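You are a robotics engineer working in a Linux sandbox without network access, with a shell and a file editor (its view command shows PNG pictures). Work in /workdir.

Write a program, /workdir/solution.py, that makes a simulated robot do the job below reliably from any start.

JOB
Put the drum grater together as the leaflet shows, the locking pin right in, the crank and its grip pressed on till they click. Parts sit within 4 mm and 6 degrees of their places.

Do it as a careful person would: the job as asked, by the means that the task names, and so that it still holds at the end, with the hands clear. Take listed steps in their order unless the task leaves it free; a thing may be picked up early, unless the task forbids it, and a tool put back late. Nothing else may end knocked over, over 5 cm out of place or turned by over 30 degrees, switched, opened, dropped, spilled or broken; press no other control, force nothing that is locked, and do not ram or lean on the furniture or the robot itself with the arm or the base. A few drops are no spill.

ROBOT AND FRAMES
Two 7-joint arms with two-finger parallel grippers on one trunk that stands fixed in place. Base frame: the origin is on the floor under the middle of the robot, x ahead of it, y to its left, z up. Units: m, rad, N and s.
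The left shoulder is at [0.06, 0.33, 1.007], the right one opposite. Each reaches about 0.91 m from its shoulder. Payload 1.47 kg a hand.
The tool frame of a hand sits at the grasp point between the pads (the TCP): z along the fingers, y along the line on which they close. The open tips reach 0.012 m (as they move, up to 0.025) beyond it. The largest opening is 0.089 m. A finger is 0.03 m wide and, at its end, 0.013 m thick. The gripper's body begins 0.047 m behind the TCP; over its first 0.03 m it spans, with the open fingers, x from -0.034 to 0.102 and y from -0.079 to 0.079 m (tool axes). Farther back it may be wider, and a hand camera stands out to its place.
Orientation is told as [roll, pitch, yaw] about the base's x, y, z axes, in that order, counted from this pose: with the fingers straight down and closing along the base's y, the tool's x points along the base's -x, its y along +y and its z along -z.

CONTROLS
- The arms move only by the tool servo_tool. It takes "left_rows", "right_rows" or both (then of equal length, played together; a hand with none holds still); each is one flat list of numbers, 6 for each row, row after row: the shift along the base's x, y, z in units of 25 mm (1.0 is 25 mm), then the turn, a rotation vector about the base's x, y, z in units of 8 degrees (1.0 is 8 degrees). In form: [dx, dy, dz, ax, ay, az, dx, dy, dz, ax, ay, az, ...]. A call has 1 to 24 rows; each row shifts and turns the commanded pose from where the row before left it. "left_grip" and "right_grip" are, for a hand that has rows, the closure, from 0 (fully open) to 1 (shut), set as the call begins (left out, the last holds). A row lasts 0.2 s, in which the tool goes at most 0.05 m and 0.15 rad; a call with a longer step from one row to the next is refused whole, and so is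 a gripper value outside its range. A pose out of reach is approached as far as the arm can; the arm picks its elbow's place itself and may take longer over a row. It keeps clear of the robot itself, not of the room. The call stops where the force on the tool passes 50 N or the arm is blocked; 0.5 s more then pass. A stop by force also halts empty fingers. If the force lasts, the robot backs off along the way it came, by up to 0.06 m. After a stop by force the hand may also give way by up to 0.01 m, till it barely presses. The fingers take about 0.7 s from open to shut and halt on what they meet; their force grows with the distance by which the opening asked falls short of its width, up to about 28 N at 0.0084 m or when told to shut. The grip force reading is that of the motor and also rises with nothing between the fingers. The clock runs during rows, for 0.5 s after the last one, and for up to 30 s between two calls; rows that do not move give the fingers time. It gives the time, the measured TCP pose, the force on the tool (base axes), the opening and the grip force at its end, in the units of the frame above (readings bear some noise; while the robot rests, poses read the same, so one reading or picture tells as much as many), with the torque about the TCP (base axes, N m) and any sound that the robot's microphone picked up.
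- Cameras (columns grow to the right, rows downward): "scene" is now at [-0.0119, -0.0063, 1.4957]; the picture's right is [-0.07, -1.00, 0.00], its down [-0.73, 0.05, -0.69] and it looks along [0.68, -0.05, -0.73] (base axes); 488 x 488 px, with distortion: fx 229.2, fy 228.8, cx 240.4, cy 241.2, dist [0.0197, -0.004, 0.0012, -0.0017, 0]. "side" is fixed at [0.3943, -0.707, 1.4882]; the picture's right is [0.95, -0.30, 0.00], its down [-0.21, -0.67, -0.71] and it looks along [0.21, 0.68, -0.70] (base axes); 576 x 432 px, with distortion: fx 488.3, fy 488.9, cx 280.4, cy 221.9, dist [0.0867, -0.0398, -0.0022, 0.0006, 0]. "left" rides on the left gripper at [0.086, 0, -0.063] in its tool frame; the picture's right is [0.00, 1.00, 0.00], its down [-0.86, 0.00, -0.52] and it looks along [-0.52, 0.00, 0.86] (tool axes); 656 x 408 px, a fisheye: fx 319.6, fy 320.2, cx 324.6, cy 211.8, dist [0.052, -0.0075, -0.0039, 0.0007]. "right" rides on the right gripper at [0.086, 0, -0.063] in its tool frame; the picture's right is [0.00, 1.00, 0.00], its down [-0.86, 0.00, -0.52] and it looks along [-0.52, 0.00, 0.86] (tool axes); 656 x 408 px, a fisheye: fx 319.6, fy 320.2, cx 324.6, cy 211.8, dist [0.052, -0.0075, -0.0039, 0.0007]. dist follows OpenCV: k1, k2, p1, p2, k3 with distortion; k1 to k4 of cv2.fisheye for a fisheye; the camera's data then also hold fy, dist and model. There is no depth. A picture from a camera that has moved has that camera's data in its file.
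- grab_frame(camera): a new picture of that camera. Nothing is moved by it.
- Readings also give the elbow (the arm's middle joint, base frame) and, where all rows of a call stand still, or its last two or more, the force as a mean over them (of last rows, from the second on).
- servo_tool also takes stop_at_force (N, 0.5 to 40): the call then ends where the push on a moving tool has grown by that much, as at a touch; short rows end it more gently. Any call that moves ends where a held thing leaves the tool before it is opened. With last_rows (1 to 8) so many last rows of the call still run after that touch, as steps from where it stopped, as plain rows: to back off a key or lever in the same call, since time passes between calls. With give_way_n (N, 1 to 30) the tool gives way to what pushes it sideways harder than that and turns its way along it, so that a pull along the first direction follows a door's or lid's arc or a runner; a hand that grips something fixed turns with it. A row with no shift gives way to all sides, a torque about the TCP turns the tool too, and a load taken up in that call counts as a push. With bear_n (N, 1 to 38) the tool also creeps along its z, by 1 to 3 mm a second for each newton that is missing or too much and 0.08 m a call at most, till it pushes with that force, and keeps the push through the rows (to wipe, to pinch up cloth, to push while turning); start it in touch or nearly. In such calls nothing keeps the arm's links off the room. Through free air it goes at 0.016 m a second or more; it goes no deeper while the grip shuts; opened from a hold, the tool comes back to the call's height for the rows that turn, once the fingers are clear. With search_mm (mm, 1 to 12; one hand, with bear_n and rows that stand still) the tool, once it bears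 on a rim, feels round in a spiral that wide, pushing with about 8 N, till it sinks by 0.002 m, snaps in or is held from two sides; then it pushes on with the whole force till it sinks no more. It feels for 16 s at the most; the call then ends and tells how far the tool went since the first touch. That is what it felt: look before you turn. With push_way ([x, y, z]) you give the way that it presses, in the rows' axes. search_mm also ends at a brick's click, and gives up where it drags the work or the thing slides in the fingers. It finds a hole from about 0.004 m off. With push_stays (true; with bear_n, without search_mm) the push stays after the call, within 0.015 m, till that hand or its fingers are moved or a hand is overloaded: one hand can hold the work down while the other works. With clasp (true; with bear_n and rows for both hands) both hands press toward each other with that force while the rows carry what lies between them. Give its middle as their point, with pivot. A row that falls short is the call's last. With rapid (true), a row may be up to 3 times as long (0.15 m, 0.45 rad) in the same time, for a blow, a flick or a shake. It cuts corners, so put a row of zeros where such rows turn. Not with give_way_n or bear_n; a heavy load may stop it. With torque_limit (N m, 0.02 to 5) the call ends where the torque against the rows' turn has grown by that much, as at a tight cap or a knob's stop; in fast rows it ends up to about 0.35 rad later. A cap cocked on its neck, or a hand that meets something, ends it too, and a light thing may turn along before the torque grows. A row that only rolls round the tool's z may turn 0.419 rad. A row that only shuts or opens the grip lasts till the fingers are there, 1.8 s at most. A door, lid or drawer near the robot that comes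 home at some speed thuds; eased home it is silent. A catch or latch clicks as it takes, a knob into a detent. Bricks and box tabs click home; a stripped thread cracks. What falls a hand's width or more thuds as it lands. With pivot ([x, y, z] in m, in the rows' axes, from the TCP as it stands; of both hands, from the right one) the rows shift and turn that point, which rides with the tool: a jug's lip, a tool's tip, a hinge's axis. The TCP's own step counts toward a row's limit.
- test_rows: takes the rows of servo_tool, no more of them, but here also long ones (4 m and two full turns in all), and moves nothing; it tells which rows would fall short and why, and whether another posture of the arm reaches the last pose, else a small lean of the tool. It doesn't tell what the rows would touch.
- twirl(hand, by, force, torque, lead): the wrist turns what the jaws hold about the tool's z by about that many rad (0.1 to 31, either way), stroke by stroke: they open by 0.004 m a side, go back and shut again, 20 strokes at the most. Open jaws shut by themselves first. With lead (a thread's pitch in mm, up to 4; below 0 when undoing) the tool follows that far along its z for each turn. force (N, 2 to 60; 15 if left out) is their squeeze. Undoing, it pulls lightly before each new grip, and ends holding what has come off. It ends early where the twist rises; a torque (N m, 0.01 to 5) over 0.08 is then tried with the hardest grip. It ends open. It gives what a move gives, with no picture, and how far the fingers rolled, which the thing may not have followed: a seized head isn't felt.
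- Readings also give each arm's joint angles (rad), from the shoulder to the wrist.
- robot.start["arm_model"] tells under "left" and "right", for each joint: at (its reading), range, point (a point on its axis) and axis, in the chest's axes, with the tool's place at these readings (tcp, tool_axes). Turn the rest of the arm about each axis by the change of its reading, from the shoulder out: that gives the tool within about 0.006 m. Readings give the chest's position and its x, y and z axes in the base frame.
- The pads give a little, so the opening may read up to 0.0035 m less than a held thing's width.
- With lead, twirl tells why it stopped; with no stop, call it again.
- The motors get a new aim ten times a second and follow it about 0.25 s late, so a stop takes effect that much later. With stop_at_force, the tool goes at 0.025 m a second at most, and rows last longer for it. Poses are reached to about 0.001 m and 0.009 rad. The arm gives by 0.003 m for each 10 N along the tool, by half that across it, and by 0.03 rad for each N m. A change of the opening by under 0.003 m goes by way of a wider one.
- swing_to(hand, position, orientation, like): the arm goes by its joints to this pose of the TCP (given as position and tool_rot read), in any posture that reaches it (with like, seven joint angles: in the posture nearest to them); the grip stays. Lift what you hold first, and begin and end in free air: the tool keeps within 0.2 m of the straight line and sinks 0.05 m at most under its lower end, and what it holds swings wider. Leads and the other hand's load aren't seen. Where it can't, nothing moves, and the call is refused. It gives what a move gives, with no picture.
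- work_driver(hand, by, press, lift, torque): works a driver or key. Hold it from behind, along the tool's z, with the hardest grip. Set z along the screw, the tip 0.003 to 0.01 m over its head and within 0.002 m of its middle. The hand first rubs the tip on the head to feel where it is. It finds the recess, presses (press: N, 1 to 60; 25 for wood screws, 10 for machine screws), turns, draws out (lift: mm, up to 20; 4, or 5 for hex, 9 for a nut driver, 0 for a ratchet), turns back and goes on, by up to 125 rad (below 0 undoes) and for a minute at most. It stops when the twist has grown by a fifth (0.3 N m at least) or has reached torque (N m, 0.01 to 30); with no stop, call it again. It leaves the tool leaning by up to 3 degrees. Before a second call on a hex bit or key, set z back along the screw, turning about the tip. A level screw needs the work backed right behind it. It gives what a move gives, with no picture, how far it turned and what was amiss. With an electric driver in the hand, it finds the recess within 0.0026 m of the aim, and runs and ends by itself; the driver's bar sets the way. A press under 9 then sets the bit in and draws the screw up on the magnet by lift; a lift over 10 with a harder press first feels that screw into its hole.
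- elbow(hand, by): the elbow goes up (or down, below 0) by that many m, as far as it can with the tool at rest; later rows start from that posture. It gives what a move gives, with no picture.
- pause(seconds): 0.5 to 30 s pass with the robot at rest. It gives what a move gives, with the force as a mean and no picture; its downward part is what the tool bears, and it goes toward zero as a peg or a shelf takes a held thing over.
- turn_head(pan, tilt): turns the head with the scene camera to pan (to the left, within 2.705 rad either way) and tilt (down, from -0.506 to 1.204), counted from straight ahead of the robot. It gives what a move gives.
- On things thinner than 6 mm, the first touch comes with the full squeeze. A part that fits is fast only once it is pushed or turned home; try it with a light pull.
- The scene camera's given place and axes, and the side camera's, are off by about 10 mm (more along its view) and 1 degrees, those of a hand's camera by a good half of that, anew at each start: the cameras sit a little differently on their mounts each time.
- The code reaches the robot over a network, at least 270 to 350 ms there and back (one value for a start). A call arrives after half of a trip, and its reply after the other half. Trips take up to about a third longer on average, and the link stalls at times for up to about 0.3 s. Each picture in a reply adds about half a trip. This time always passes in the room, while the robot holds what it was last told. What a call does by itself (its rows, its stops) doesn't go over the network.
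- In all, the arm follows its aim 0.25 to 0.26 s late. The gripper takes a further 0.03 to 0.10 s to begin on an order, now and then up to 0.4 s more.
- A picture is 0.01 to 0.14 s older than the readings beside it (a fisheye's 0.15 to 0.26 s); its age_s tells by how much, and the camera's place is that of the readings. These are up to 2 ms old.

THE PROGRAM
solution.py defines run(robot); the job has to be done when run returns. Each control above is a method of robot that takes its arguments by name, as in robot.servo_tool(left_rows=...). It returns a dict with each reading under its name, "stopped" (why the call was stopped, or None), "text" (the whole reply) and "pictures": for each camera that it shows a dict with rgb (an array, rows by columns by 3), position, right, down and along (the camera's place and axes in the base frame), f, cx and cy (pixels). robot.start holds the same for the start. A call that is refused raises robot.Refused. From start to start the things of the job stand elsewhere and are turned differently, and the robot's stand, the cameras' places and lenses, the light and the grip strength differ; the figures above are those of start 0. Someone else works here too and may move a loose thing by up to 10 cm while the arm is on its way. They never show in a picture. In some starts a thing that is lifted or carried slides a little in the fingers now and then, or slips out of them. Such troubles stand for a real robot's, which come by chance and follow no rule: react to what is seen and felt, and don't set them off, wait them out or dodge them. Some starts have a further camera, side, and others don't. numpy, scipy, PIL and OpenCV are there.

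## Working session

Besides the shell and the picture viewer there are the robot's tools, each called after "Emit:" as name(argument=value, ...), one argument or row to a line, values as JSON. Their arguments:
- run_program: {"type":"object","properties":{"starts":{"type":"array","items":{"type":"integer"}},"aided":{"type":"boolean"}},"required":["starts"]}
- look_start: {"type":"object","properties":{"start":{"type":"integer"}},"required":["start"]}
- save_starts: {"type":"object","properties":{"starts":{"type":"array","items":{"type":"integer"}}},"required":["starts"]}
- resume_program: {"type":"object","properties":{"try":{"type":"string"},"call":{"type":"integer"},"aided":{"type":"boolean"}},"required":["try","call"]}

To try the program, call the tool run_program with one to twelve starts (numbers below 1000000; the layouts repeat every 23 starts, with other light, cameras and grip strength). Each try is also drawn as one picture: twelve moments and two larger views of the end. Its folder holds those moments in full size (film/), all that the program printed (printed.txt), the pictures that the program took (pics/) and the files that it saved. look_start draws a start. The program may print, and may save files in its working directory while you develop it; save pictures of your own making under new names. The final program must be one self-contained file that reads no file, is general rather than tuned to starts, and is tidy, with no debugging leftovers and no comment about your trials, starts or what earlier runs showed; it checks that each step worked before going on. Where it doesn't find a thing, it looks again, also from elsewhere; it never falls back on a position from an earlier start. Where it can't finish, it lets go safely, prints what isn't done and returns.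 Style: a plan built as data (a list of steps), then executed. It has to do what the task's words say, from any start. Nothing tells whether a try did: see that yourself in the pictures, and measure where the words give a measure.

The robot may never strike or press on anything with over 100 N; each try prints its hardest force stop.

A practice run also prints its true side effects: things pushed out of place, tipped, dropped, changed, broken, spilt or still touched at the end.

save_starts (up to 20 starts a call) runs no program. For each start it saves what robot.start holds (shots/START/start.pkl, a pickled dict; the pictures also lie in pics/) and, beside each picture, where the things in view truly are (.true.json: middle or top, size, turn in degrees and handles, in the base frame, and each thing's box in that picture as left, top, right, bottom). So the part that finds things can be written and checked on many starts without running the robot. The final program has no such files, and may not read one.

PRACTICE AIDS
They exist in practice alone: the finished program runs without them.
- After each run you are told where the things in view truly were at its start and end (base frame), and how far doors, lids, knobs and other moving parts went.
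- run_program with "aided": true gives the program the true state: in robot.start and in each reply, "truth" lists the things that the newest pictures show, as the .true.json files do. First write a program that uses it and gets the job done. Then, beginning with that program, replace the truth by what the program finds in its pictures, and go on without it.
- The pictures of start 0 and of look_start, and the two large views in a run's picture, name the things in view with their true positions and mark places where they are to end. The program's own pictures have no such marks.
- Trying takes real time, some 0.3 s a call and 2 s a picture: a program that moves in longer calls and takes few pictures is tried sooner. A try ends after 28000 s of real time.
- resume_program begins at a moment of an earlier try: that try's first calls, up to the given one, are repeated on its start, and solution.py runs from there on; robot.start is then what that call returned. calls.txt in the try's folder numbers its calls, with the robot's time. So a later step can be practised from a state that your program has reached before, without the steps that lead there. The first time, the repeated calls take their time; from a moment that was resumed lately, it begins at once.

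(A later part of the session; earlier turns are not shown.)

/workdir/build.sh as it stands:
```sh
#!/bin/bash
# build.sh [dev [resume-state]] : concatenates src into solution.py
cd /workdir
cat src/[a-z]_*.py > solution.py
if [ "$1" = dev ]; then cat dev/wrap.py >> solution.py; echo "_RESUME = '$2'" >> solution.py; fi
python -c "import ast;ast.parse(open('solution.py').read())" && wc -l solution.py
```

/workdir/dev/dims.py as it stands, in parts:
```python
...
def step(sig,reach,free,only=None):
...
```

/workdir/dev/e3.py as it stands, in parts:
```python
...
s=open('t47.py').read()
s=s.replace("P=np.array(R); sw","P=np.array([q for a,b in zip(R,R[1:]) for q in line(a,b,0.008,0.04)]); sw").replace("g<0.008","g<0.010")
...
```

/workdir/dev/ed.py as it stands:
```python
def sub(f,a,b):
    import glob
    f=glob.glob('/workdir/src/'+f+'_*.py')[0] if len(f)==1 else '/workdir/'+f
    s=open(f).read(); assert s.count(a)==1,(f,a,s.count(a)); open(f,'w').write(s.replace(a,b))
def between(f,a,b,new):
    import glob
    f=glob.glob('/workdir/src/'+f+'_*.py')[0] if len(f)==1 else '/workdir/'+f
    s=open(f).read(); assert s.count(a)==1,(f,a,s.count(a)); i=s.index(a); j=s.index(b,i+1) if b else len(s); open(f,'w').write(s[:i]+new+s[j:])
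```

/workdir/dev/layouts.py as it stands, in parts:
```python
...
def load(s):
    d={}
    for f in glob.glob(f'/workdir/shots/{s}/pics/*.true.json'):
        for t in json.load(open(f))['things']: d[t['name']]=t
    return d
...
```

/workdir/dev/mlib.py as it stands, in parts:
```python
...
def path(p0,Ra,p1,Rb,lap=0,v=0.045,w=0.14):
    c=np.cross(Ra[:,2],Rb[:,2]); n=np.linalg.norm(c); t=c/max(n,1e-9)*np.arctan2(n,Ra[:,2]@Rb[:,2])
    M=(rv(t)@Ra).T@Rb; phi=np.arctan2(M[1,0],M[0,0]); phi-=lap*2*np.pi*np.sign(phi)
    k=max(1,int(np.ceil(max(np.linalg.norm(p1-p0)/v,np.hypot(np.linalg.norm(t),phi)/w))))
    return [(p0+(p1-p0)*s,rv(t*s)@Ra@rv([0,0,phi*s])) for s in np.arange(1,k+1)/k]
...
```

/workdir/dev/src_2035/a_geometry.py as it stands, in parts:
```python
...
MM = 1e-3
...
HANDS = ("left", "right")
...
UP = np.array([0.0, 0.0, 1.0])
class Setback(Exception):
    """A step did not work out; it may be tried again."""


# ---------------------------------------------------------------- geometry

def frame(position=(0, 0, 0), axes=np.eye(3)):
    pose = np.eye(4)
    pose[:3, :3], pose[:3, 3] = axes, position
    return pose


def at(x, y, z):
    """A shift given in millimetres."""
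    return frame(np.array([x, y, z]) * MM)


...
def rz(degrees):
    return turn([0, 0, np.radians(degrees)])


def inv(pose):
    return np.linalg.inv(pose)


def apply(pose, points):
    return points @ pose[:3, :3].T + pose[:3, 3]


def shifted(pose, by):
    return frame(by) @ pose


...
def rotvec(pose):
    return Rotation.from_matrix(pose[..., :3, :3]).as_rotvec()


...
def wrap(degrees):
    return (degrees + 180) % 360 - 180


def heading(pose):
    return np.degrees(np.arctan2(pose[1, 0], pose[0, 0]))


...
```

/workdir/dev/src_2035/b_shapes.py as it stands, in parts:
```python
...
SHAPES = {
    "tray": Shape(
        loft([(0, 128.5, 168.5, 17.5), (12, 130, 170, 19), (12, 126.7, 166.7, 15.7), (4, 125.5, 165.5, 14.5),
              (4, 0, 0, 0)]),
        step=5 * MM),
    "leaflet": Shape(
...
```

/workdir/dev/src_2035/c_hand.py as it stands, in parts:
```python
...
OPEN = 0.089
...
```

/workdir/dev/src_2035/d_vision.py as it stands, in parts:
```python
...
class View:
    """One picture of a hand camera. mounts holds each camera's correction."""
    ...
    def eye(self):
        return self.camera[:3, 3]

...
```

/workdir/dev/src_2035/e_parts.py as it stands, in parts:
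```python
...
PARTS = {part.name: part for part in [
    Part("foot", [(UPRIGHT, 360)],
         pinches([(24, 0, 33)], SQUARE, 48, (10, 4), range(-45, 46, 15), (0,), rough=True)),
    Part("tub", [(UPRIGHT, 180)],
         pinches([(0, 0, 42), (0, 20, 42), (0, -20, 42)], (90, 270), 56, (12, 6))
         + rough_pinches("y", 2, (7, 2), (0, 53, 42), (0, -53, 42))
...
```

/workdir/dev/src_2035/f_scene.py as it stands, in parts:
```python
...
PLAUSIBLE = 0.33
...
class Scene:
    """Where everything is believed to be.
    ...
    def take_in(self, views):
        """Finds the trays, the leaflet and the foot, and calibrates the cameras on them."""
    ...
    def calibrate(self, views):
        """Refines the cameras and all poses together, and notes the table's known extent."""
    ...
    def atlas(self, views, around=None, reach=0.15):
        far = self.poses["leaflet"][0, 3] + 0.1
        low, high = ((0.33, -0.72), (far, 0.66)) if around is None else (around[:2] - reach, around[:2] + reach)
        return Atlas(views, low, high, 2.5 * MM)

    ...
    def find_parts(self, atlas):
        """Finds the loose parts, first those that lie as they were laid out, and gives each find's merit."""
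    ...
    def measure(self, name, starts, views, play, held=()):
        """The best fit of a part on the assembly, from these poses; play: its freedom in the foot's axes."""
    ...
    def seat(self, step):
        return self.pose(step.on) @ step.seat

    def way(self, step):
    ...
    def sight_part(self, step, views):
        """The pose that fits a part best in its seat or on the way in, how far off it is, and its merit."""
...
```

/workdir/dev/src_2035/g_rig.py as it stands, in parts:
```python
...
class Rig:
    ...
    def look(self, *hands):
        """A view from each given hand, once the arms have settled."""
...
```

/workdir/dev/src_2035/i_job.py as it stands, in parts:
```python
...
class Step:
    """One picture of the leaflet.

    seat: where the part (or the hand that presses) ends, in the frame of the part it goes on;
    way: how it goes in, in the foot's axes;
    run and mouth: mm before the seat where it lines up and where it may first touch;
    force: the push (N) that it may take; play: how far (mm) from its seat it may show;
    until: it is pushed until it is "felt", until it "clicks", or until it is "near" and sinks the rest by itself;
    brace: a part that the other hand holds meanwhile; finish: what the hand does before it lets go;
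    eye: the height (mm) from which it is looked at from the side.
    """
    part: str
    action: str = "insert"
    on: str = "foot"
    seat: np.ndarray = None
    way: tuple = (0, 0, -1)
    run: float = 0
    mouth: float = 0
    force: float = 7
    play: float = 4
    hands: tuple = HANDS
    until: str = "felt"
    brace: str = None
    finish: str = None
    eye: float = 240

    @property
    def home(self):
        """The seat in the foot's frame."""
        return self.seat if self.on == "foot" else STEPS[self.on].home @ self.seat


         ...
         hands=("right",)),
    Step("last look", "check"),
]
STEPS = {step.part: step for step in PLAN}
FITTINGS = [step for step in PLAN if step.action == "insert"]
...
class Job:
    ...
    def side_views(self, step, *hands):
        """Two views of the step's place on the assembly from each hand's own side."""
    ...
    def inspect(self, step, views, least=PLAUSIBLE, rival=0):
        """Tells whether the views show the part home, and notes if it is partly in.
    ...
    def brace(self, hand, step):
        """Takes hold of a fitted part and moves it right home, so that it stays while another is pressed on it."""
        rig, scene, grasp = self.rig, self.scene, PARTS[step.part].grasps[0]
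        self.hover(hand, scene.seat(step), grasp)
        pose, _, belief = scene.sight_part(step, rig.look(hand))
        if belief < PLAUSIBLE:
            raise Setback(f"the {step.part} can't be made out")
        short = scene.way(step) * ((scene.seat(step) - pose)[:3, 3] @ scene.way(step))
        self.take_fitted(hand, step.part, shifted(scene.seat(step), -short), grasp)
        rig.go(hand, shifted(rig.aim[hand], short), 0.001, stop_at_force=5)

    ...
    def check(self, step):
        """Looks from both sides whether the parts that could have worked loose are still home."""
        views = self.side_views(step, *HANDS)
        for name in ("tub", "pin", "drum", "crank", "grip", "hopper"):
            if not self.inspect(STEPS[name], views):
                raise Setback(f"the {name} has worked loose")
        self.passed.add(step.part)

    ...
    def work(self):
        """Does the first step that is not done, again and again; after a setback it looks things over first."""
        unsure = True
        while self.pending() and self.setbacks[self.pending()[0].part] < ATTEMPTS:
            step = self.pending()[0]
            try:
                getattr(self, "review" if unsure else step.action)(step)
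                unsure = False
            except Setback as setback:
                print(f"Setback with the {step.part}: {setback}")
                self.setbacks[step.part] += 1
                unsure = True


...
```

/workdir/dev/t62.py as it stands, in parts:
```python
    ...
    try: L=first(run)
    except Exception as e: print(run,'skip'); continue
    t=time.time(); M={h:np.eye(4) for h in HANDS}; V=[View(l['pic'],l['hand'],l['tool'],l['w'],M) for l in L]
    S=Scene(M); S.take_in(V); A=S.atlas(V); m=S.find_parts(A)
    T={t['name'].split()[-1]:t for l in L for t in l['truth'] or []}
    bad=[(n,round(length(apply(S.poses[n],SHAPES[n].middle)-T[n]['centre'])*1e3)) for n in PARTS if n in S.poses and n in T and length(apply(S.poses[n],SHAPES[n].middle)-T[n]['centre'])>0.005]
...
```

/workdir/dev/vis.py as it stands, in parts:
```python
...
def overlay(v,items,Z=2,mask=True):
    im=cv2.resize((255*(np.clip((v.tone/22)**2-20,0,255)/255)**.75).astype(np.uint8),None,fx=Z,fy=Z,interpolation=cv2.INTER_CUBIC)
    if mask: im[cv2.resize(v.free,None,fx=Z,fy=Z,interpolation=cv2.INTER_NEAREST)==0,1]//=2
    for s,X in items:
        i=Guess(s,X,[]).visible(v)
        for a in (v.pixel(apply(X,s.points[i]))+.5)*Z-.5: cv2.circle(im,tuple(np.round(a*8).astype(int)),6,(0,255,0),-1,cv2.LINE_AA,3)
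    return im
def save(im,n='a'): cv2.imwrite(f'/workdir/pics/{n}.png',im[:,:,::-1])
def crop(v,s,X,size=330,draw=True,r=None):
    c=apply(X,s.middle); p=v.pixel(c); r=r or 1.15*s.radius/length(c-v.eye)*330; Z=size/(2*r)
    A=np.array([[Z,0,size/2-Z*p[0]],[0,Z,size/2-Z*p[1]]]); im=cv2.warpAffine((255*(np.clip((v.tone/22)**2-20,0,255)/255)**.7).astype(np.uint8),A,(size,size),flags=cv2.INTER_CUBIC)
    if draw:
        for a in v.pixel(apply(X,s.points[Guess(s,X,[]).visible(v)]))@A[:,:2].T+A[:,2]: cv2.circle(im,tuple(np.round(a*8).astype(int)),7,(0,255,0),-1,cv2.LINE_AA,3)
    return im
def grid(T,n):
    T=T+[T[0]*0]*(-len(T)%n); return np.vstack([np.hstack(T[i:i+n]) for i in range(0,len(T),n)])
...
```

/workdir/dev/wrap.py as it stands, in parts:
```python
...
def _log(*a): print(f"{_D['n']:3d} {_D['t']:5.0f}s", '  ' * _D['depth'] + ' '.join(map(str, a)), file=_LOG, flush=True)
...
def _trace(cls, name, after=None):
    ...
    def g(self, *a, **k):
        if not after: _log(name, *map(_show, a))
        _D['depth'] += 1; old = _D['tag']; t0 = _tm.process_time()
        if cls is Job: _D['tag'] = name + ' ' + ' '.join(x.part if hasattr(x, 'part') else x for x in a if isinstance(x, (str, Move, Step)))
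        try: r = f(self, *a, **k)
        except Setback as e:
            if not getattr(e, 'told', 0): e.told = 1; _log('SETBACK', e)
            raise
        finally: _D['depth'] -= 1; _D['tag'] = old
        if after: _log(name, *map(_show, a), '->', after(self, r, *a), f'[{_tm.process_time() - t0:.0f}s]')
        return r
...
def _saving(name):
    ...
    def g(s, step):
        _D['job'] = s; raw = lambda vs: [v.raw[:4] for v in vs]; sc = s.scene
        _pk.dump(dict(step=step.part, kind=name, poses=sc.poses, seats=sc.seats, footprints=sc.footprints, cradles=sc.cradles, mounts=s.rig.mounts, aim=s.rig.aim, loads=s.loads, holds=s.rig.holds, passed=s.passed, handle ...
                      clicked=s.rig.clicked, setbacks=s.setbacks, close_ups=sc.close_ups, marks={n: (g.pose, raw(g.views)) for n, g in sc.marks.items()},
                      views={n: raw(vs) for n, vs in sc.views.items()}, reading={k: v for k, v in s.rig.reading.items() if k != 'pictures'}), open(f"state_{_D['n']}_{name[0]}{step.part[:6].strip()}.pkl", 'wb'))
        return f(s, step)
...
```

View /workdir/runs/035_start93/film.png

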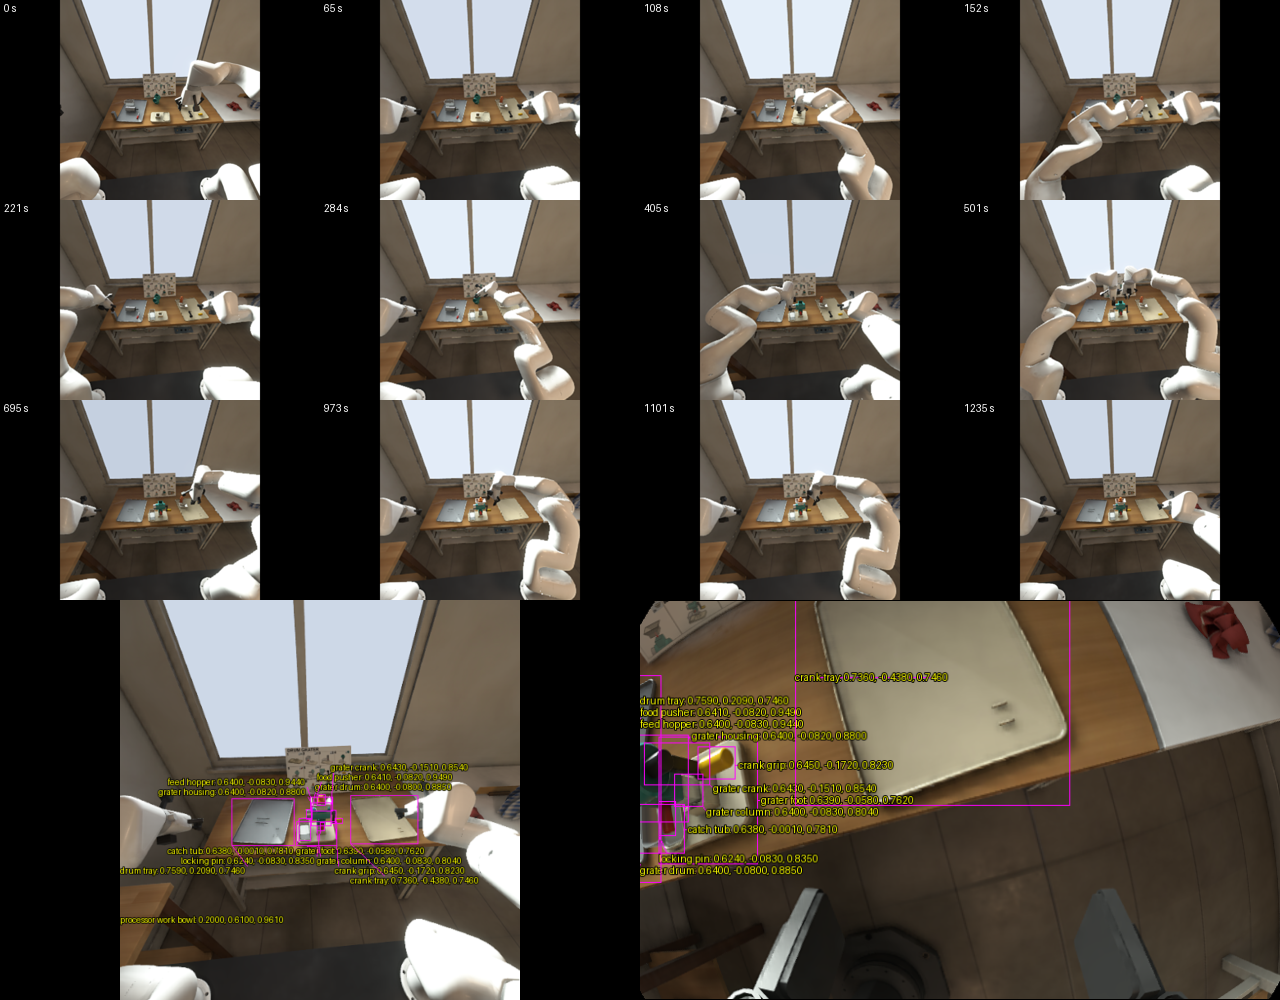

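```bash
cd /workdir/dev; cat > clean.py <<'E'
from vis import *
import json,os
NOM=frame([0.086,0,-0.063],Rotation.from_matrix(np.array([[0,1,0],[-0.857,0,-0.515],[-0.515,0,0.857]]).T).as_matrix())
def cviews(run,M):
    out={}
    for f in sorted(glob.glob(f'/workdir/runs/{run}/pics/*.png')):
        n,h=os.path.basename(f)[:-4].split('_')
        if h in HANDS: out[int(n),h]=f
    def get(k,w=OPEN):
        f=out[k]; p=json.load(open(f[:-4]+'.json')); p['rgb']=cv2.imread(f)[:,:,::-1].copy()
        told=frame(p['position'],Rotation.from_matrix(np.array([p['right'],p['down'],p['along']]).T).as_matrix())
        return View(p,k[1],told@inv(NOM),w,M)
    return list(out),get
def start(run):
    M={h:np.eye(4) for h in HANDS}; K,get=cviews(run,M); V=[get(k) for k in K[:10]]
    S=Scene(M); S.take_in(V); S.find_parts(S.atlas(V)); S.calibrate(V); return S,K,get
E
cat > t63.py <<'E'
from clean import *
S,K,get=start('035_start93')
print({h:(np.round(m[:3,3]*1e3,1),np.round(np.degrees(rotvec(m)),2)) for h,m in S.mounts.items()})
S.poses={k:v for k,v in S.poses.items() if k not in PARTS}; S.poses['foot']=frame([.639,-.058,.74])@rz(-88)
T=[]
for ks in ([(434,'left'),(439,'left'),(447,'right'),(451,'right')],[(486,'left'),(491,'left'),(497,'right'),(502,'right')],[(541,'left'),(546,'left'),(553,'right'),(558,'right')],[(597,'left'),(602,'left'),(609,'right'),(614,'right')]):
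    V=[get(k) for k in ks]; S.seats={s.part:s.home for s in FITTINGS}
    for n in ("tub","pin","drum","crank","grip","hopper"):
        st=STEPS[n]; S.seats.pop(n); pose,off,b=S.sight_part(st,V); S.seats[n]=st.home
        print(n,round(off*1e3,1),round(b,2),(apply(inv(S.poses['foot'])@pose,SHAPES[n].middle)-apply(st.home,SHAPES[n].middle))*1e3,end=' | ')
    print()
    T+=[crop(v,SHAPES['hopper'],pose,300,True) for v in V]
save(grid(T[:8],4))
E
python t63.py
```

```text
{'left': (array([ 6.3,  1.1, -5.5]), array([ 0.5, -0.8, -0.4])), 'right': (array([ 1.2, -4. ,  5.9]), array([-0.1, -0.7, -0.1]))}
tub 1.3 0.67 [ 1.3 -0.   0.1] | pin 1.3 0.7 [ 0.1 -1.3  0. ] | drum 2.2 0.61 [-2.1  0.3 -0.2] | crank 2.6 0.43 [-2.4  0.5  0.6] | grip 3.3 0.47 [-2.4  2.1  0.7] | hopper 0.4 0.59 [-0.2 -0.   0.3] | 
tub 1.2 0.66 [ 1.2 -0.2  0.3] | pin 1.3 0.69 [ 0.1 -1.3  0.1] | drum 2.3 0.6 [-2.3  0.2 -0.3] | crank 2.9 0.44 [-2.7  0.5  0.4] | grip 3.6 0.47 [-2.9  2.2  0.4] | hopper 0.5 0.57 [-0.3  0.   0.4] | 
tub 1.3 0.64 [ 1.2 -0.1  0.4] | pin 1.3 0.68 [ 0.2 -1.3  0.1] | drum 2.1 0.59 [-2.   0.2 -0.4] | crank 3.1 0.44 [-2.9  0.6  0.4] | grip 3.7 0.47 [-2.9  2.3  0.3] | hopper 0.6 0.58 [-0.1  0.4  0.4] | 
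tub 1.2 0.66 [ 1.1 -0.3  0.4] | pin 1.3 0.66 [ 0.3 -1.3 -0. ] | drum 2.4 0.6 [-2.4  0.4  0.2] | crank 3.0 0.44 [-2.9  0.8  0.3] | grip 3.9 0.49 [-3.   2.5  0.3] | hopper 0.6 0.58 [ 0.2 -0.5  0.4] | 
```

View /workdir/pics/a.png

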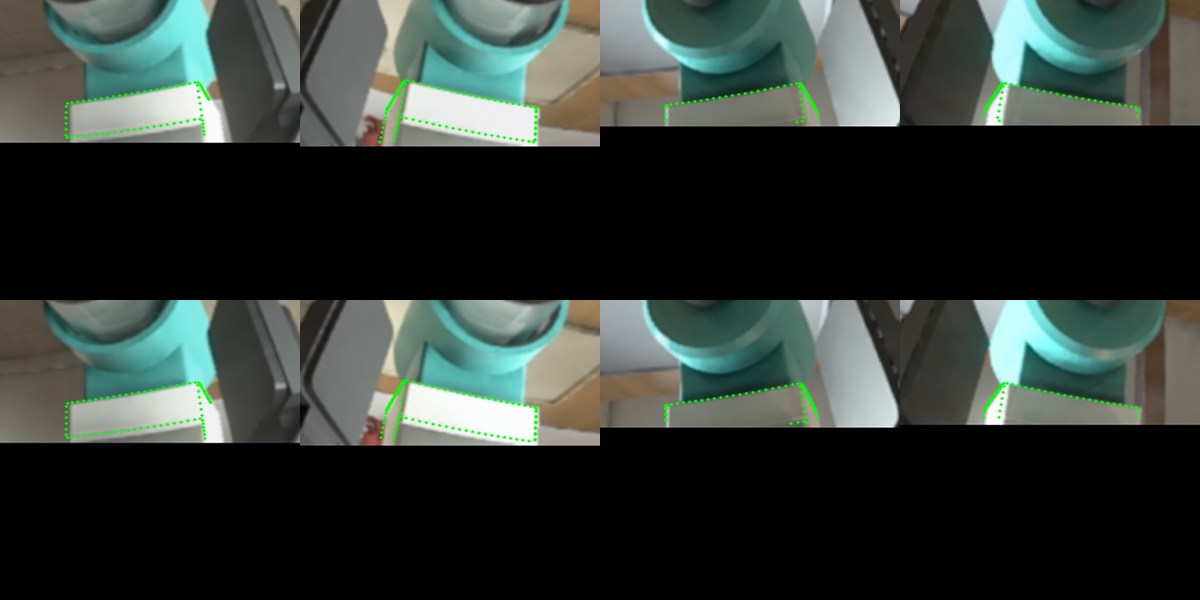

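```bash
cd /workdir/dev; cat > t63b.py <<'E'
from clean import *
S,K,get=start('035_start93')
S.poses={k:v for k,v in S.poses.items() if k not in PARTS}; S.poses['foot']=frame([.639,-.058,.74])@rz(-88)
for ks in ([(434,'left'),(439,'left'),(447,'right'),(451,'right')],[(486,'left'),(491,'left'),(497,'right'),(502,'right')]):
    V=[get(k) for k in ks]; S.seats={s.part:s.home for s in FITTINGS}; st=STEPS['hopper']; S.seats.pop('hopper'); S.sight_part(st,V)
    for back in (0,5,10):
        g=S.measure('hopper',[shifted(S.seat(st),UP*back*MM)],V,(.8,.8,2.5,1.5,1.5,1.5)); print(back,round(g.score,2),round(g.seen),(g.pose-S.seat(st))[:3,3]*1e3)
E
python t63b.py; cd ..; ls runs/035_start96/pics | grep png | tr '\n' ' '; grep -n "" runs/035_start96/calls.txt | sed -n 1,3p | cut -c1-200
```

```text
0 0.58 218 [0.  0.3 0.3]
5 0.58 214 [0.  0.2 0.4]
10 0.72 61 [ 0.   0.2 15.9]
0 0.57 218 [0.1 0.3 0.4]
5 0.58 218 [0.1 0.4 0.5]
10 0.67 66 [ 0.   0.3 15.8]
000_left.png 000_right.png 000_scene.png 000_side.png 007_left.png 008_right.png 014_left.png 015_right.png 022_left.png 023_right.png 029_left.png 030_right.png 037_right.png 042_right.png 048_right.png 052_right.png 061_right.png 064_right.png 074_right.png 083_left.png 087_left.png 094_left.png 103_left.png 113_right.png 117_right.png 130_left.png 131_right.png 139_left.png 140_right.png 146_left.png 147_right.png 154_left.png 155_right.png 161_left.png 162_right.png 177_right.png 180_right.png 188_right.png 193_right.png 199_right.png 203_right.png 215_left.png 219_left.png 233_left.png 242_left.png 248_left.png 252_left.png 260_left.png 285_left.png 307_left.png 314_right.png 317_right.png 327_left.png 350_left.png 351_right.png 357_left.png 358_right.png 364_left.png 365_right.png 370_left.png 371_right.png 378_left.png 379_right.png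 388_right.png 391_right.png 402_left.png 408_right.png 429_right.png 433_right.png 437_right.png 440_right.png 449_right.png 461_right.png 468_left.png 485_right.png 494_right.png 497_right.png 504_right.png 511_right.png 515_right.png 518_right.png 526_right.png 533_right.png 537_right.png 544_right.png 552_left.png 556_left.png 563_right.png 567_right.png 1:1 0.6 s test_rows
2:2 2.0 s elbow
3:3 2.4 s test_rows
```

View /workdir/runs/035_start96/film.png

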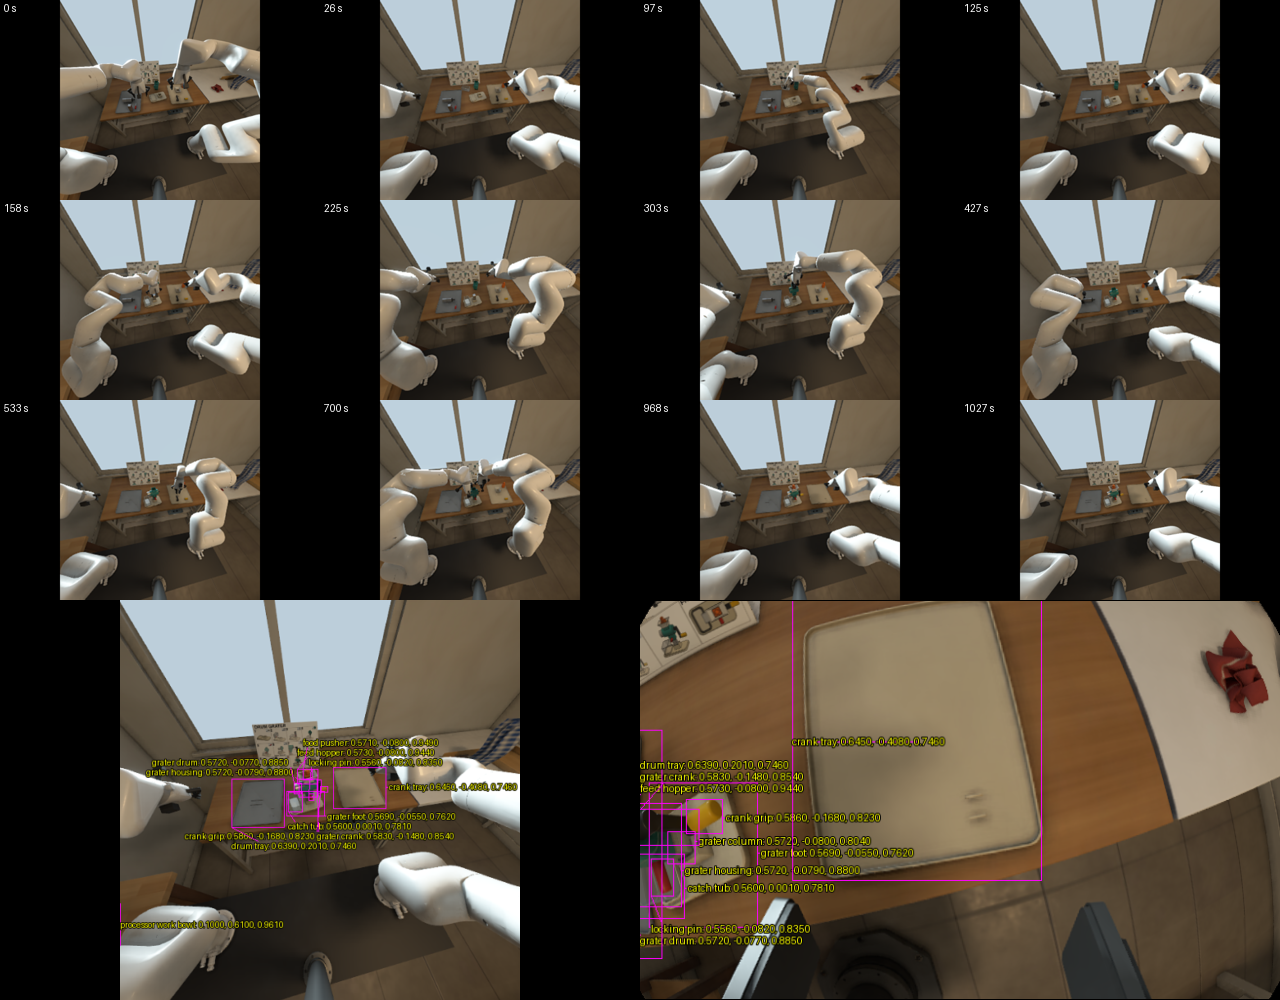

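```bash
cd /workdir; sed -n 278,330p runs/035_start96/calls.txt | tr '\n' ';'; cd dev; cat > t64.py <<'E'
from clean import *
S,K,get=start('035_start96')
S.poses={k:v for k,v in S.poses.items() if k not in PARTS}; S.poses['foot']=frame([.569,-.055,.74])@rz(-81); T=[]
for k,w in (((285,'left'),.0606),((307,'left'),.063),((327,'left'),.0606),((402,'left'),.0606)):
    v=get(k,w); S.seats={s.part:s.home for s in FITTINGS[:4]}; st=STEPS['drum']
    pose,off,b=S.sight_part(st,[v]); print(k,round(off*1e3,1),round(b,2),(inv(S.poses['foot'])@pose-st.home)[:3,3]*1e3,S.poses['foot'][:2,3]*1e3,heading(S.poses['foot']),(inv(S.poses['foot'])@v.tool)[:3,3]*1e3)
    T.append(overlay(v,[(SHAPES['drum'],pose),(SHAPES['housing'],S.pose('housing'))],1,False))
save(grid(T,2))
E
python t64.py
```

```text
278 543.8 s pause;279 544.1 s grab_frame;280 545.8 s servo_tool;281 547.4 s servo_tool;282 547.9 s test_rows;283 550.7 s servo_tool;284 552.5 s servo_tool;285 553.9 s elbow;286 554.6 s test_rows;287 558.8 s servo_tool;288 560.1 s pause;289 560.4 s grab_frame;290 567.1 s servo_tool;291 568.3 s servo_tool;292 569.7 s servo_tool;293 571.3 s servo_tool;294 572.3 s servo_tool;295 573.9 s servo_tool;296 575.5 s servo_tool;297 576.5 s servo_tool;298 579.0 s servo_tool;299 579.6 s test_rows;300 583.6 s servo_tool;301 584.2 s test_rows;302 587.2 s servo_tool;303 590.2 s servo_tool;304 591.4 s servo_tool;305 593.9 s servo_tool;306 594.5 s test_rows;307 595.2 s test_rows;308 599.6 s servo_tool;309 600.9 s pause;310 601.2 s grab_frame;311 601.8 s grab_frame;312 603.4 s elbow;313 603.8 s test_rows;314 604.3 s test_rows;315 606.7 s servo_tool;316 608.0 s pause;317 608.3 s grab_frame;318 608.9 s grab_frame;319 610.7 s elbow;320 611.2 s test_rows;321 611.7 s test_rows;322 614.7 s servo_tool;323 616.0 s pause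;324 616.3 s grab_frame;325 616.9 s grab_frame;326 617.6 s test_rows;327 618.1 s test_rows;328 620.5 s servo_tool;329 621.8 s pause;330 622.1 s grab_frame;(285, 'left') 44.1 0.37 [-44.1  -1.3  -0.6] [568.1 -56.7] -81.36216135351599 [-167.2   -0.8  154.2]
(307, 'left') 3.2 0.6 [-3.2  0.   0.3] [568.7 -56.8] -80.99120187122253 [-43.7   2.  221.7]
(327, 'left') 63.6 0.65 [-63.6  -0.    1.1] [569. -57.] -80.76260044485001 [-37.9  -0.7 217.5]
(402, 'left') 2.8 0.6 [-2.8 -0.1  0.2] [568.8 -56.7] -80.72029083991701 [-38.5  -0.8 216.7]
```

View /workdir/pics/a.png

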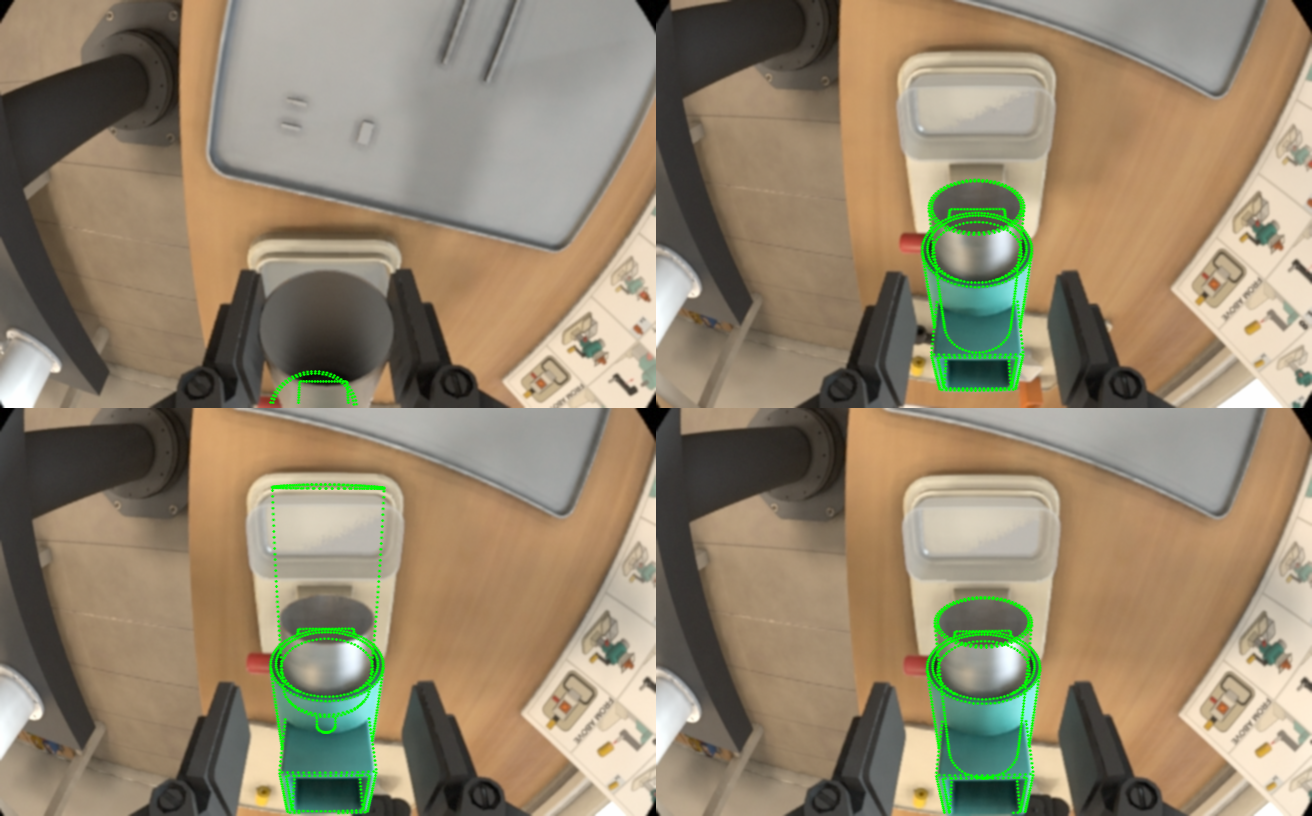

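```bash
cd /workdir; for d in runs/03[0-4]_*; do dev/L $(basename $d) 2>/dev/null | grep -A12 "side_views \(hopper\|pusher\)" | grep sight_part; done | head -20; echo; for d in runs/03[0-4]_*; do dev/L $(basename $d) 2>/dev/null | grep "sight_part pusher" | head -1; done | cut -c1-110
```

```text
562 1267s sight_part pusher -> off9.0 merit0.18 est[-0. 0.9 -8.9] true[-361.8 15. -932. ] tilt90
609 1405s sight_part pusher -> off8.7 merit0.18 est[-0.5 0.8 -8.7] true[-361.8 15. -932. ] tilt90
666 1562s sight_part pusher -> off4.8 merit0.17 est[ 0.8 1.2 -4.5] true[-361.8 15. -932. ] tilt90
711 1693s sight_part pusher -> off8.6 merit0.18 est[ 0.3 1.2 -8.5] true[-361.8 15. -932. ] tilt90
768 1850s sight_part pusher -> off8.2 merit0.18 est[-0.1 0.9 -8.1] true[-361.8 15. -932. ] tilt90

409 820s sight_part pusher -> off6.0 merit0.75 est[2. 0.3 5.7] true[ 1.2 0.8 -0. ] tilt2
659 1354s sight_part pusher -> off2.5 merit0.77 est[-0.5 -0.9 2.2] true[ 0.2 -0.9 0. ] tilt1
562 1267s sight_part pusher -> off9.0 merit0.18 est[-0. 0.9 -8.9] true[-361.8 15. -932. ] tilt90
484 1002s sight_part pusher -> off2.6 merit0.80 est[0.2 0.9 2.5] true[1. 1.9 0. ] tilt1
448 942s sight_part pusher -> off2.7 merit0.79 est[-0.1 -1. 2.5] true[ 0.2 -1.3 -0. ] tilt3
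336 694s sight_part pusher -> off4.2 merit0.77 est[-0.6 0.8 4. ] true[-0. 0.8 -0. ] tilt0
520 1028s sight_part pusher -> off2.8 merit0.73 est[0.7 2.1 1.6] true[ 2.3 2.7 -0. ] tilt4
347 707s sight_part pusher -> off4.3 merit0.72 est[-0.3 -0.8 4.2] true[ 1.1 -0.2 -0. ] tilt2
368 722s sight_part pusher -> off2.2 merit0.63 est[-0.1 0.1 2.2] true[ 0. 0.7 -0. ] tilt2
309 609s sight_part pusher -> off2.7 merit0.78 est[-0.5 1.2 2.4] true[0. 1.6 0. ] tilt2
292 599s sight_part pusher -> off3.1 merit0.77 est[0.3 0.8 3. ] true[ 1.3 1.3 -0. ] tilt2
340 733s sight_part pusher -> off4.0 merit0.52 est[-0.8 -0.5 3.9] true[ 0.2 -1.3 -0. ] tilt1
388 783s sight_part pusher -> off3.7 merit0.74 est[-0.4 -2.1 3. ] true[ 1. -1.6 0. ] tilt2
406 862s sight_part pusher -> off2.3 merit0.63 est[-0.6 -1.1 2. ] true[ 1. 0.1 -0. ] tilt1
389 799s sight_part pusher -> off3.8 merit0.74 est[-1. -0.1 3.7] true[ 0.1 -0.7 0. ] tilt1
```

```bash
cd /workdir/dev; python - <<'E'
from ed import *
sub('f','''        return self.pose(step.on) @ step.seat
''','''        return self.pose(step.on) @ step.seat if step.on in self.seats else self.poses["foot"] @ step.home
''')
sub('i','''    eye: the height (mm) from which it is looked at from the side.
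''','''    eye: the height (mm) from which it is looked at from the side; checks: the parts that a check looks at.
''')
sub('i','''    eye: float = 240
''','''    eye: float = 240
    checks: tuple = ()
''')
sub('i','''    Step("last look", "check"),
''','''    Step("look at the top", "check", hands=("right",), eye=310, checks=("hopper", "pusher")),
    Step("look at the sides", "check", checks=("tub", "pin", "drum", "crank", "grip")),
''')
between('i','''        """Looks from both sides whether''','''                raise Setback(f"the {name} has worked loose")''','''        """Looks whether parts that could have worked loose are still home."""
        views = self.side_views(step, *step.hands)
        for name in step.checks:
            if not self.inspect(STEPS[name], views):
''')
sub('i','''scene.sight_part(step, rig.look(hand))
        if belief < PLAUSIBLE:''','''scene.sight_part(replace(step, mouth=2 * step.play), rig.look(hand))
        if belief < PLAUSIBLE:''')
sub('i','''            except Setback as setback:
                print(f"Setback with the {step.part}: {setback}")''','''            except FAILURES as setback:
                print(f"Setback with the {step.part}: {setback}")''')
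sub('i','''    except Setback as setback:
        print(f"Could not clear''','''    except FAILURES as setback:
        print(f"Could not clear''')
sub('a','''    """A step did not work out; it may be tried again."""
''','''    """A step did not work out; it may be tried again."""


FAILURES = (Setback, LookupError, ValueError, cv2.error)
''')
# dev logger: show tracebacks of unexpected errors
sub('dev/wrap.py','''        finally: _D['depth'] -= 1; _D['tag'] = old''','''        except Exception as e:
            if not getattr(e, 'told', 0): e.told = 1; _log('BUG', _tb.format_exc()); print('BUG', repr(e))
            raise
        finally: _D['depth'] -= 1; _D['tag'] = old''')
sub('dev/wrap.py','''{step.part[:6].strip()}.pkl''','''{step.part[-6:].strip()}.pkl''')
E
cd ..; grep -n "two views\|Two views" src/i_job.py; echo "{'99': ['pin', 'grip'], '101': ['hopper', 'crank']}" > dev/drops.txt; ./build.sh dev
```

```text
188:        """Two views of the step's place on the assembly from each hand's own side."""
2385 solution.py
```

Emit:
run_program(
  starts=[98,99,100,101,102],
  aided=true,
)

```text
start 98: the program ran to its end; ended at 808 s after 376 calls; force stops 0; side effects: none; picture: runs/036_start98/film.png
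truly, at the start (base frame, m): grater foot middle [0.562, 0.014, 0.762], turned -14.0 degrees; catch tub middle [0.731, 0.387, 0.769], turned 160.0 degrees; grater column middle [0.584, 0.158, 0.788], turned 142.0 degrees; grater housing middle [0.647, -0.316, 0.804], turned 132.0 degrees; locking pin middle [0.509, 0.273, 0.752], turned -93.0 degrees; grater drum middle [0.59, 0.35, 0.767], turned 87.0 degrees; feed hopper middle [0.588, -0.191, 0.761], turned -88.0 degrees; food pusher middle [0.522, -0.302, 0.785], turned -14.0 degrees; grater crank middle [0.492, -0.203, 0.756], turned 2.0 degrees; crank grip middle [0.475, -0.301, 0.756], turned 92.0 degrees; crank tray middle [0.587, -0.236, 0.746], turned -88.0 degrees; drum tray middle [0.605, 0.343, 0.746], turned -93.0 degrees
truly, at the end (base frame, m): grater foot middle [0.555, 0.015, 0.762], turned -84.0 degrees; catch tub middle [0.549, 0.073, 0.781], turned 96.0 degrees; grater column middle [0.558, -0.009, 0.804], turned 96.0 degrees; grater housing middle [0.558, -0.008, 0.88], turned -83.0 degrees; locking pin middle [0.542, -0.011, 0.835], turned -83.0 degrees; grater drum middle [0.558, -0.006, 0.885], turned -173.0 degrees; feed hopper middle [0.558, -0.009, 0.944], turned -83.0 degrees; food pusher middle [0.557, -0.01, 0.949], turned 7.0 degrees; grater crank middle [0.566, -0.077, 0.854], turned -161.0 degrees; crank grip middle [0.568, -0.097, 0.823], turned 6.0 degrees; drum tray middle [0.604, 0.343, 0.746], turned -93.0 degrees; crank tray middle [0.586, -0.237, 0.746], turned -88.0 degrees
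The grater is put together.

start 99: the program ran to its end; ended at 825 s after 407 calls; force stops 0; side effects: none; picture: runs/036_start99/film.png
truly, at the start (base frame, m): grater foot middle [0.553, -0.119, 0.762], turned 80.0 degrees; catch tub middle [0.514, 0.222, 0.769], turned -150.0 degrees; grater column middle [0.69, -0.132, 0.788], turned -81.0 degrees; grater housing middle [0.752, -0.43, 0.804], turned 6.0 degrees; locking pin middle [0.532, 0.139, 0.752], turned -90.0 degrees; grater drum middle [0.609, 0.22, 0.767], turned 80.0 degrees; feed hopper middle [0.792, -0.088, 0.757], turned 79.0 degrees; food pusher middle [0.612, -0.312, 0.785], turned -39.0 degrees; grater crank middle [0.607, -0.374, 0.756], turned -22.0 degrees; crank grip middle [0.551, -0.456, 0.756], turned 68.0 degrees; crank tray middle [0.68, -0.444, 0.746], turned -112.0 degrees; drum tray middle [0.624, 0.214, 0.746], turned -90.0 degrees
truly, at the end (base frame, m): grater foot middle [0.538, -0.055, 0.762], turned -87.0 degrees; catch tub middle [0.536, 0.003, 0.781], turned -87.0 degrees; grater column middle [0.539, -0.08, 0.804], turned -87.0 degrees; grater housing middle [0.539, -0.08, 0.88], turned -87.0 degrees; locking pin middle [0.442, -0.058, 0.748], turned 152.0 degrees; grater drum middle [0.609, 0.219, 0.768], turned 176.0 degrees; feed hopper middle [0.792, -0.088, 0.757], turned 79.0 degrees; food pusher middle [0.612, -0.312, 0.785], turned -39.0 degrees; grater crank middle [0.607, -0.374, 0.756], turned -22.0 degrees; crank grip middle [0.551, -0.456, 0.756], turned 64.0 degrees; crank tray middle [0.68, -0.444, 0.746], turned -112.0 degrees; drum tray middle [0.624, 0.214, 0.746], turned -90.0 degrees
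Setback with the housing: the part slipped in the right hand
Setback with the pin: the part slipped in the left hand
Setback with the pin: no grasp takes the pin to its place
Setback with the pin: no grasp takes the pin to its place
Setback with the pin: no grasp takes the pin to its place
Setback with the pin: no grasp takes the pin to its place
Setback with the pin: no grasp takes the pin to its place
Not done: pin, drum, crank, grip, drum right in, pin right in, hopper, pusher, crank straight down, look at the top, look at the sides

start 100: the program ran to its end; ended at 919 s after 433 calls; force stops 0; side effects: none; picture: runs/036_start100/film.png
truly, at the start (base frame, m): grater foot middle [0.744, -0.014, 0.762], turned -132.0 degrees; catch tub middle [0.691, 0.242, 0.769], turned -175.0 degrees; grater column middle [0.53, 0.128, 0.788], turned 163.0 degrees; grater housing middle [0.658, -0.435, 0.804], turned -82.0 degrees; locking pin middle [0.54, 0.217, 0.752], turned -89.0 degrees; grater drum middle [0.616, 0.299, 0.767], turned 88.0 degrees; feed hopper middle [0.753, -0.389, 0.761], turned 15.0 degrees; food pusher middle [0.585, -0.388, 0.785], turned -96.0 degrees; grater crank middle [0.547, -0.32, 0.756], turned 8.0 degrees; crank grip middle [0.54, -0.419, 0.756], turned 96.0 degrees; drum tray middle [0.631, 0.293, 0.746], turned -89.0 degrees; crank tray middle [0.646, -0.344, 0.746], turned -82.0 degrees
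truly, at the end (base frame, m): grater foot middle [0.58, -0.01, 0.762], turned -94.0 degrees; catch tub middle [0.585, 0.047, 0.781], turned 86.0 degrees; grater column middle [0.578, -0.035, 0.804], turned 86.0 degrees; grater housing middle [0.578, -0.035, 0.88], turned -94.0 degrees; locking pin middle [0.562, -0.035, 0.835], turned -94.0 degrees; grater drum middle [0.579, -0.033, 0.885], turned 176.0 degrees; feed hopper middle [0.578, -0.036, 0.944], turned 87.0 degrees; food pusher middle [0.578, -0.036, 0.949], turned -92.0 degrees; grater crank middle [0.575, -0.104, 0.854], turned -6.0 degrees; crank grip middle [0.575, -0.124, 0.823], turned -4.0 degrees; crank tray middle [0.646, -0.344, 0.746], turned -82.0 degrees; drum tray middle [0.631, 0.293, 0.746], turned -89.0 degrees
The grater is put together.

start 101: the program ran to its end; ended at 1227 s after 610 calls; force stops 0; side effects: none; picture: runs/036_start101/film.png
truly, at the start (base frame, m): grater foot middle [0.609, -0.004, 0.762], turned -172.0 degrees; catch tub middle [0.761, 0.392, 0.769], turned -123.0 degrees; grater column middle [0.58, 0.116, 0.788], turned 21.0 degrees; grater housing middle [0.868, -0.002, 0.8], turned 84.0 degrees; locking pin middle [0.587, 0.239, 0.752], turned -89.0 degrees; grater drum middle [0.663, 0.321, 0.767], turned 89.0 degrees; feed hopper middle [0.799, -0.115, 0.757], turned 34.0 degrees; food pusher middle [0.659, -0.141, 0.781], turned -122.0 degrees; grater crank middle [0.602, -0.29, 0.756], turned -6.0 degrees; crank grip middle [0.57, -0.384, 0.756], turned 82.0 degrees; drum tray middle [0.678, 0.316, 0.746], turned -89.0 degrees
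truly, at the end (base frame, m): grater foot middle [0.577, -0.036, 0.762], turned -105.0 degrees; catch tub middle [0.592, 0.019, 0.781], turned -105.0 degrees; grater column middle [0.57, -0.06, 0.804], turned 75.0 degrees; grater housing middle [0.571, -0.059, 0.88], turned -105.0 degrees; locking pin middle [0.555, -0.056, 0.835], turned -104.0 degrees; grater drum middle [0.571, -0.058, 0.885], turned 165.0 degrees; feed hopper middle [0.571, -0.06, 0.944], turned 75.0 degrees; food pusher middle [0.569, -0.059, 0.949], turned -105.0 degrees; grater crank middle [0.553, -0.127, 0.854], turned -132.0 degrees; crank grip middle [0.548, -0.146, 0.823], turned -15.0 degrees; drum tray middle [0.678, 0.316, 0.746], turned -89.0 degrees; crank tray middle [0.693, -0.337, 0.746], turned -96.0 degrees
Setback with the housing: the part slipped in the left hand
Setback with the crank: the part slipped in the right hand
Setback with the hopper: the part slipped in the right hand
The grater is put together.

start 102: the program ran to its end; ended at 799 s after 394 calls; force stops 0; side effects: none; picture: runs/036_start102/film.png
truly, at the start (base frame, m): grater foot middle [0.608, -0.128, 0.762], turned 178.0 degrees; catch tub middle [0.779, 0.046, 0.765], turned 152.0 degrees; grater column middle [0.722, 0.177, 0.792], turned 97.0 degrees; grater housing middle [0.724, -0.423, 0.804], turned -32.0 degrees; locking pin middle [0.522, 0.127, 0.752], turned -83.0 degrees; grater drum middle [0.589, 0.216, 0.767], turned 113.0 degrees; feed hopper middle [0.569, -0.433, 0.761], turned -179.0 degrees; food pusher middle [0.585, -0.533, 0.781], turned -33.0 degrees; grater crank middle [0.511, -0.32, 0.756], turned 2.0 degrees; crank grip middle [0.495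, -0.418, 0.756], turned 96.0 degrees; drum tray middle [0.605, 0.213, 0.746], turned -83.0 degrees; crank tray middle [0.607, -0.353, 0.746], turned -88.0 degrees
truly, at the end (base frame, m): grater foot middle [0.561, -0.053, 0.762], turned -95.0 degrees; catch tub middle [0.566, 0.004, 0.781], turned 85.0 degrees; grater column middle [0.558, -0.078, 0.804], turned 85.0 degrees; grater housing middle [0.559, -0.077, 0.88], turned -94.0 degrees; locking pin middle [0.543, -0.076, 0.835], turned -93.0 degrees; grater drum middle [0.559, -0.075, 0.885], turned 176.0 degrees; feed hopper middle [0.559, -0.078, 0.944], turned -95.0 degrees; food pusher middle [0.558, -0.078, 0.949], turned -4.0 degrees; grater crank middle [0.554, -0.146, 0.854], turned -169.0 degrees; crank grip middle [0.552, -0.166, 0.823], turned -5.0 degrees; crank tray middle [0.606, -0.353, 0.746], turned -88.0 degrees; drum tray middle [0.605, 0.213, 0.746], turned -83.0 degrees
The grater is put together.
```

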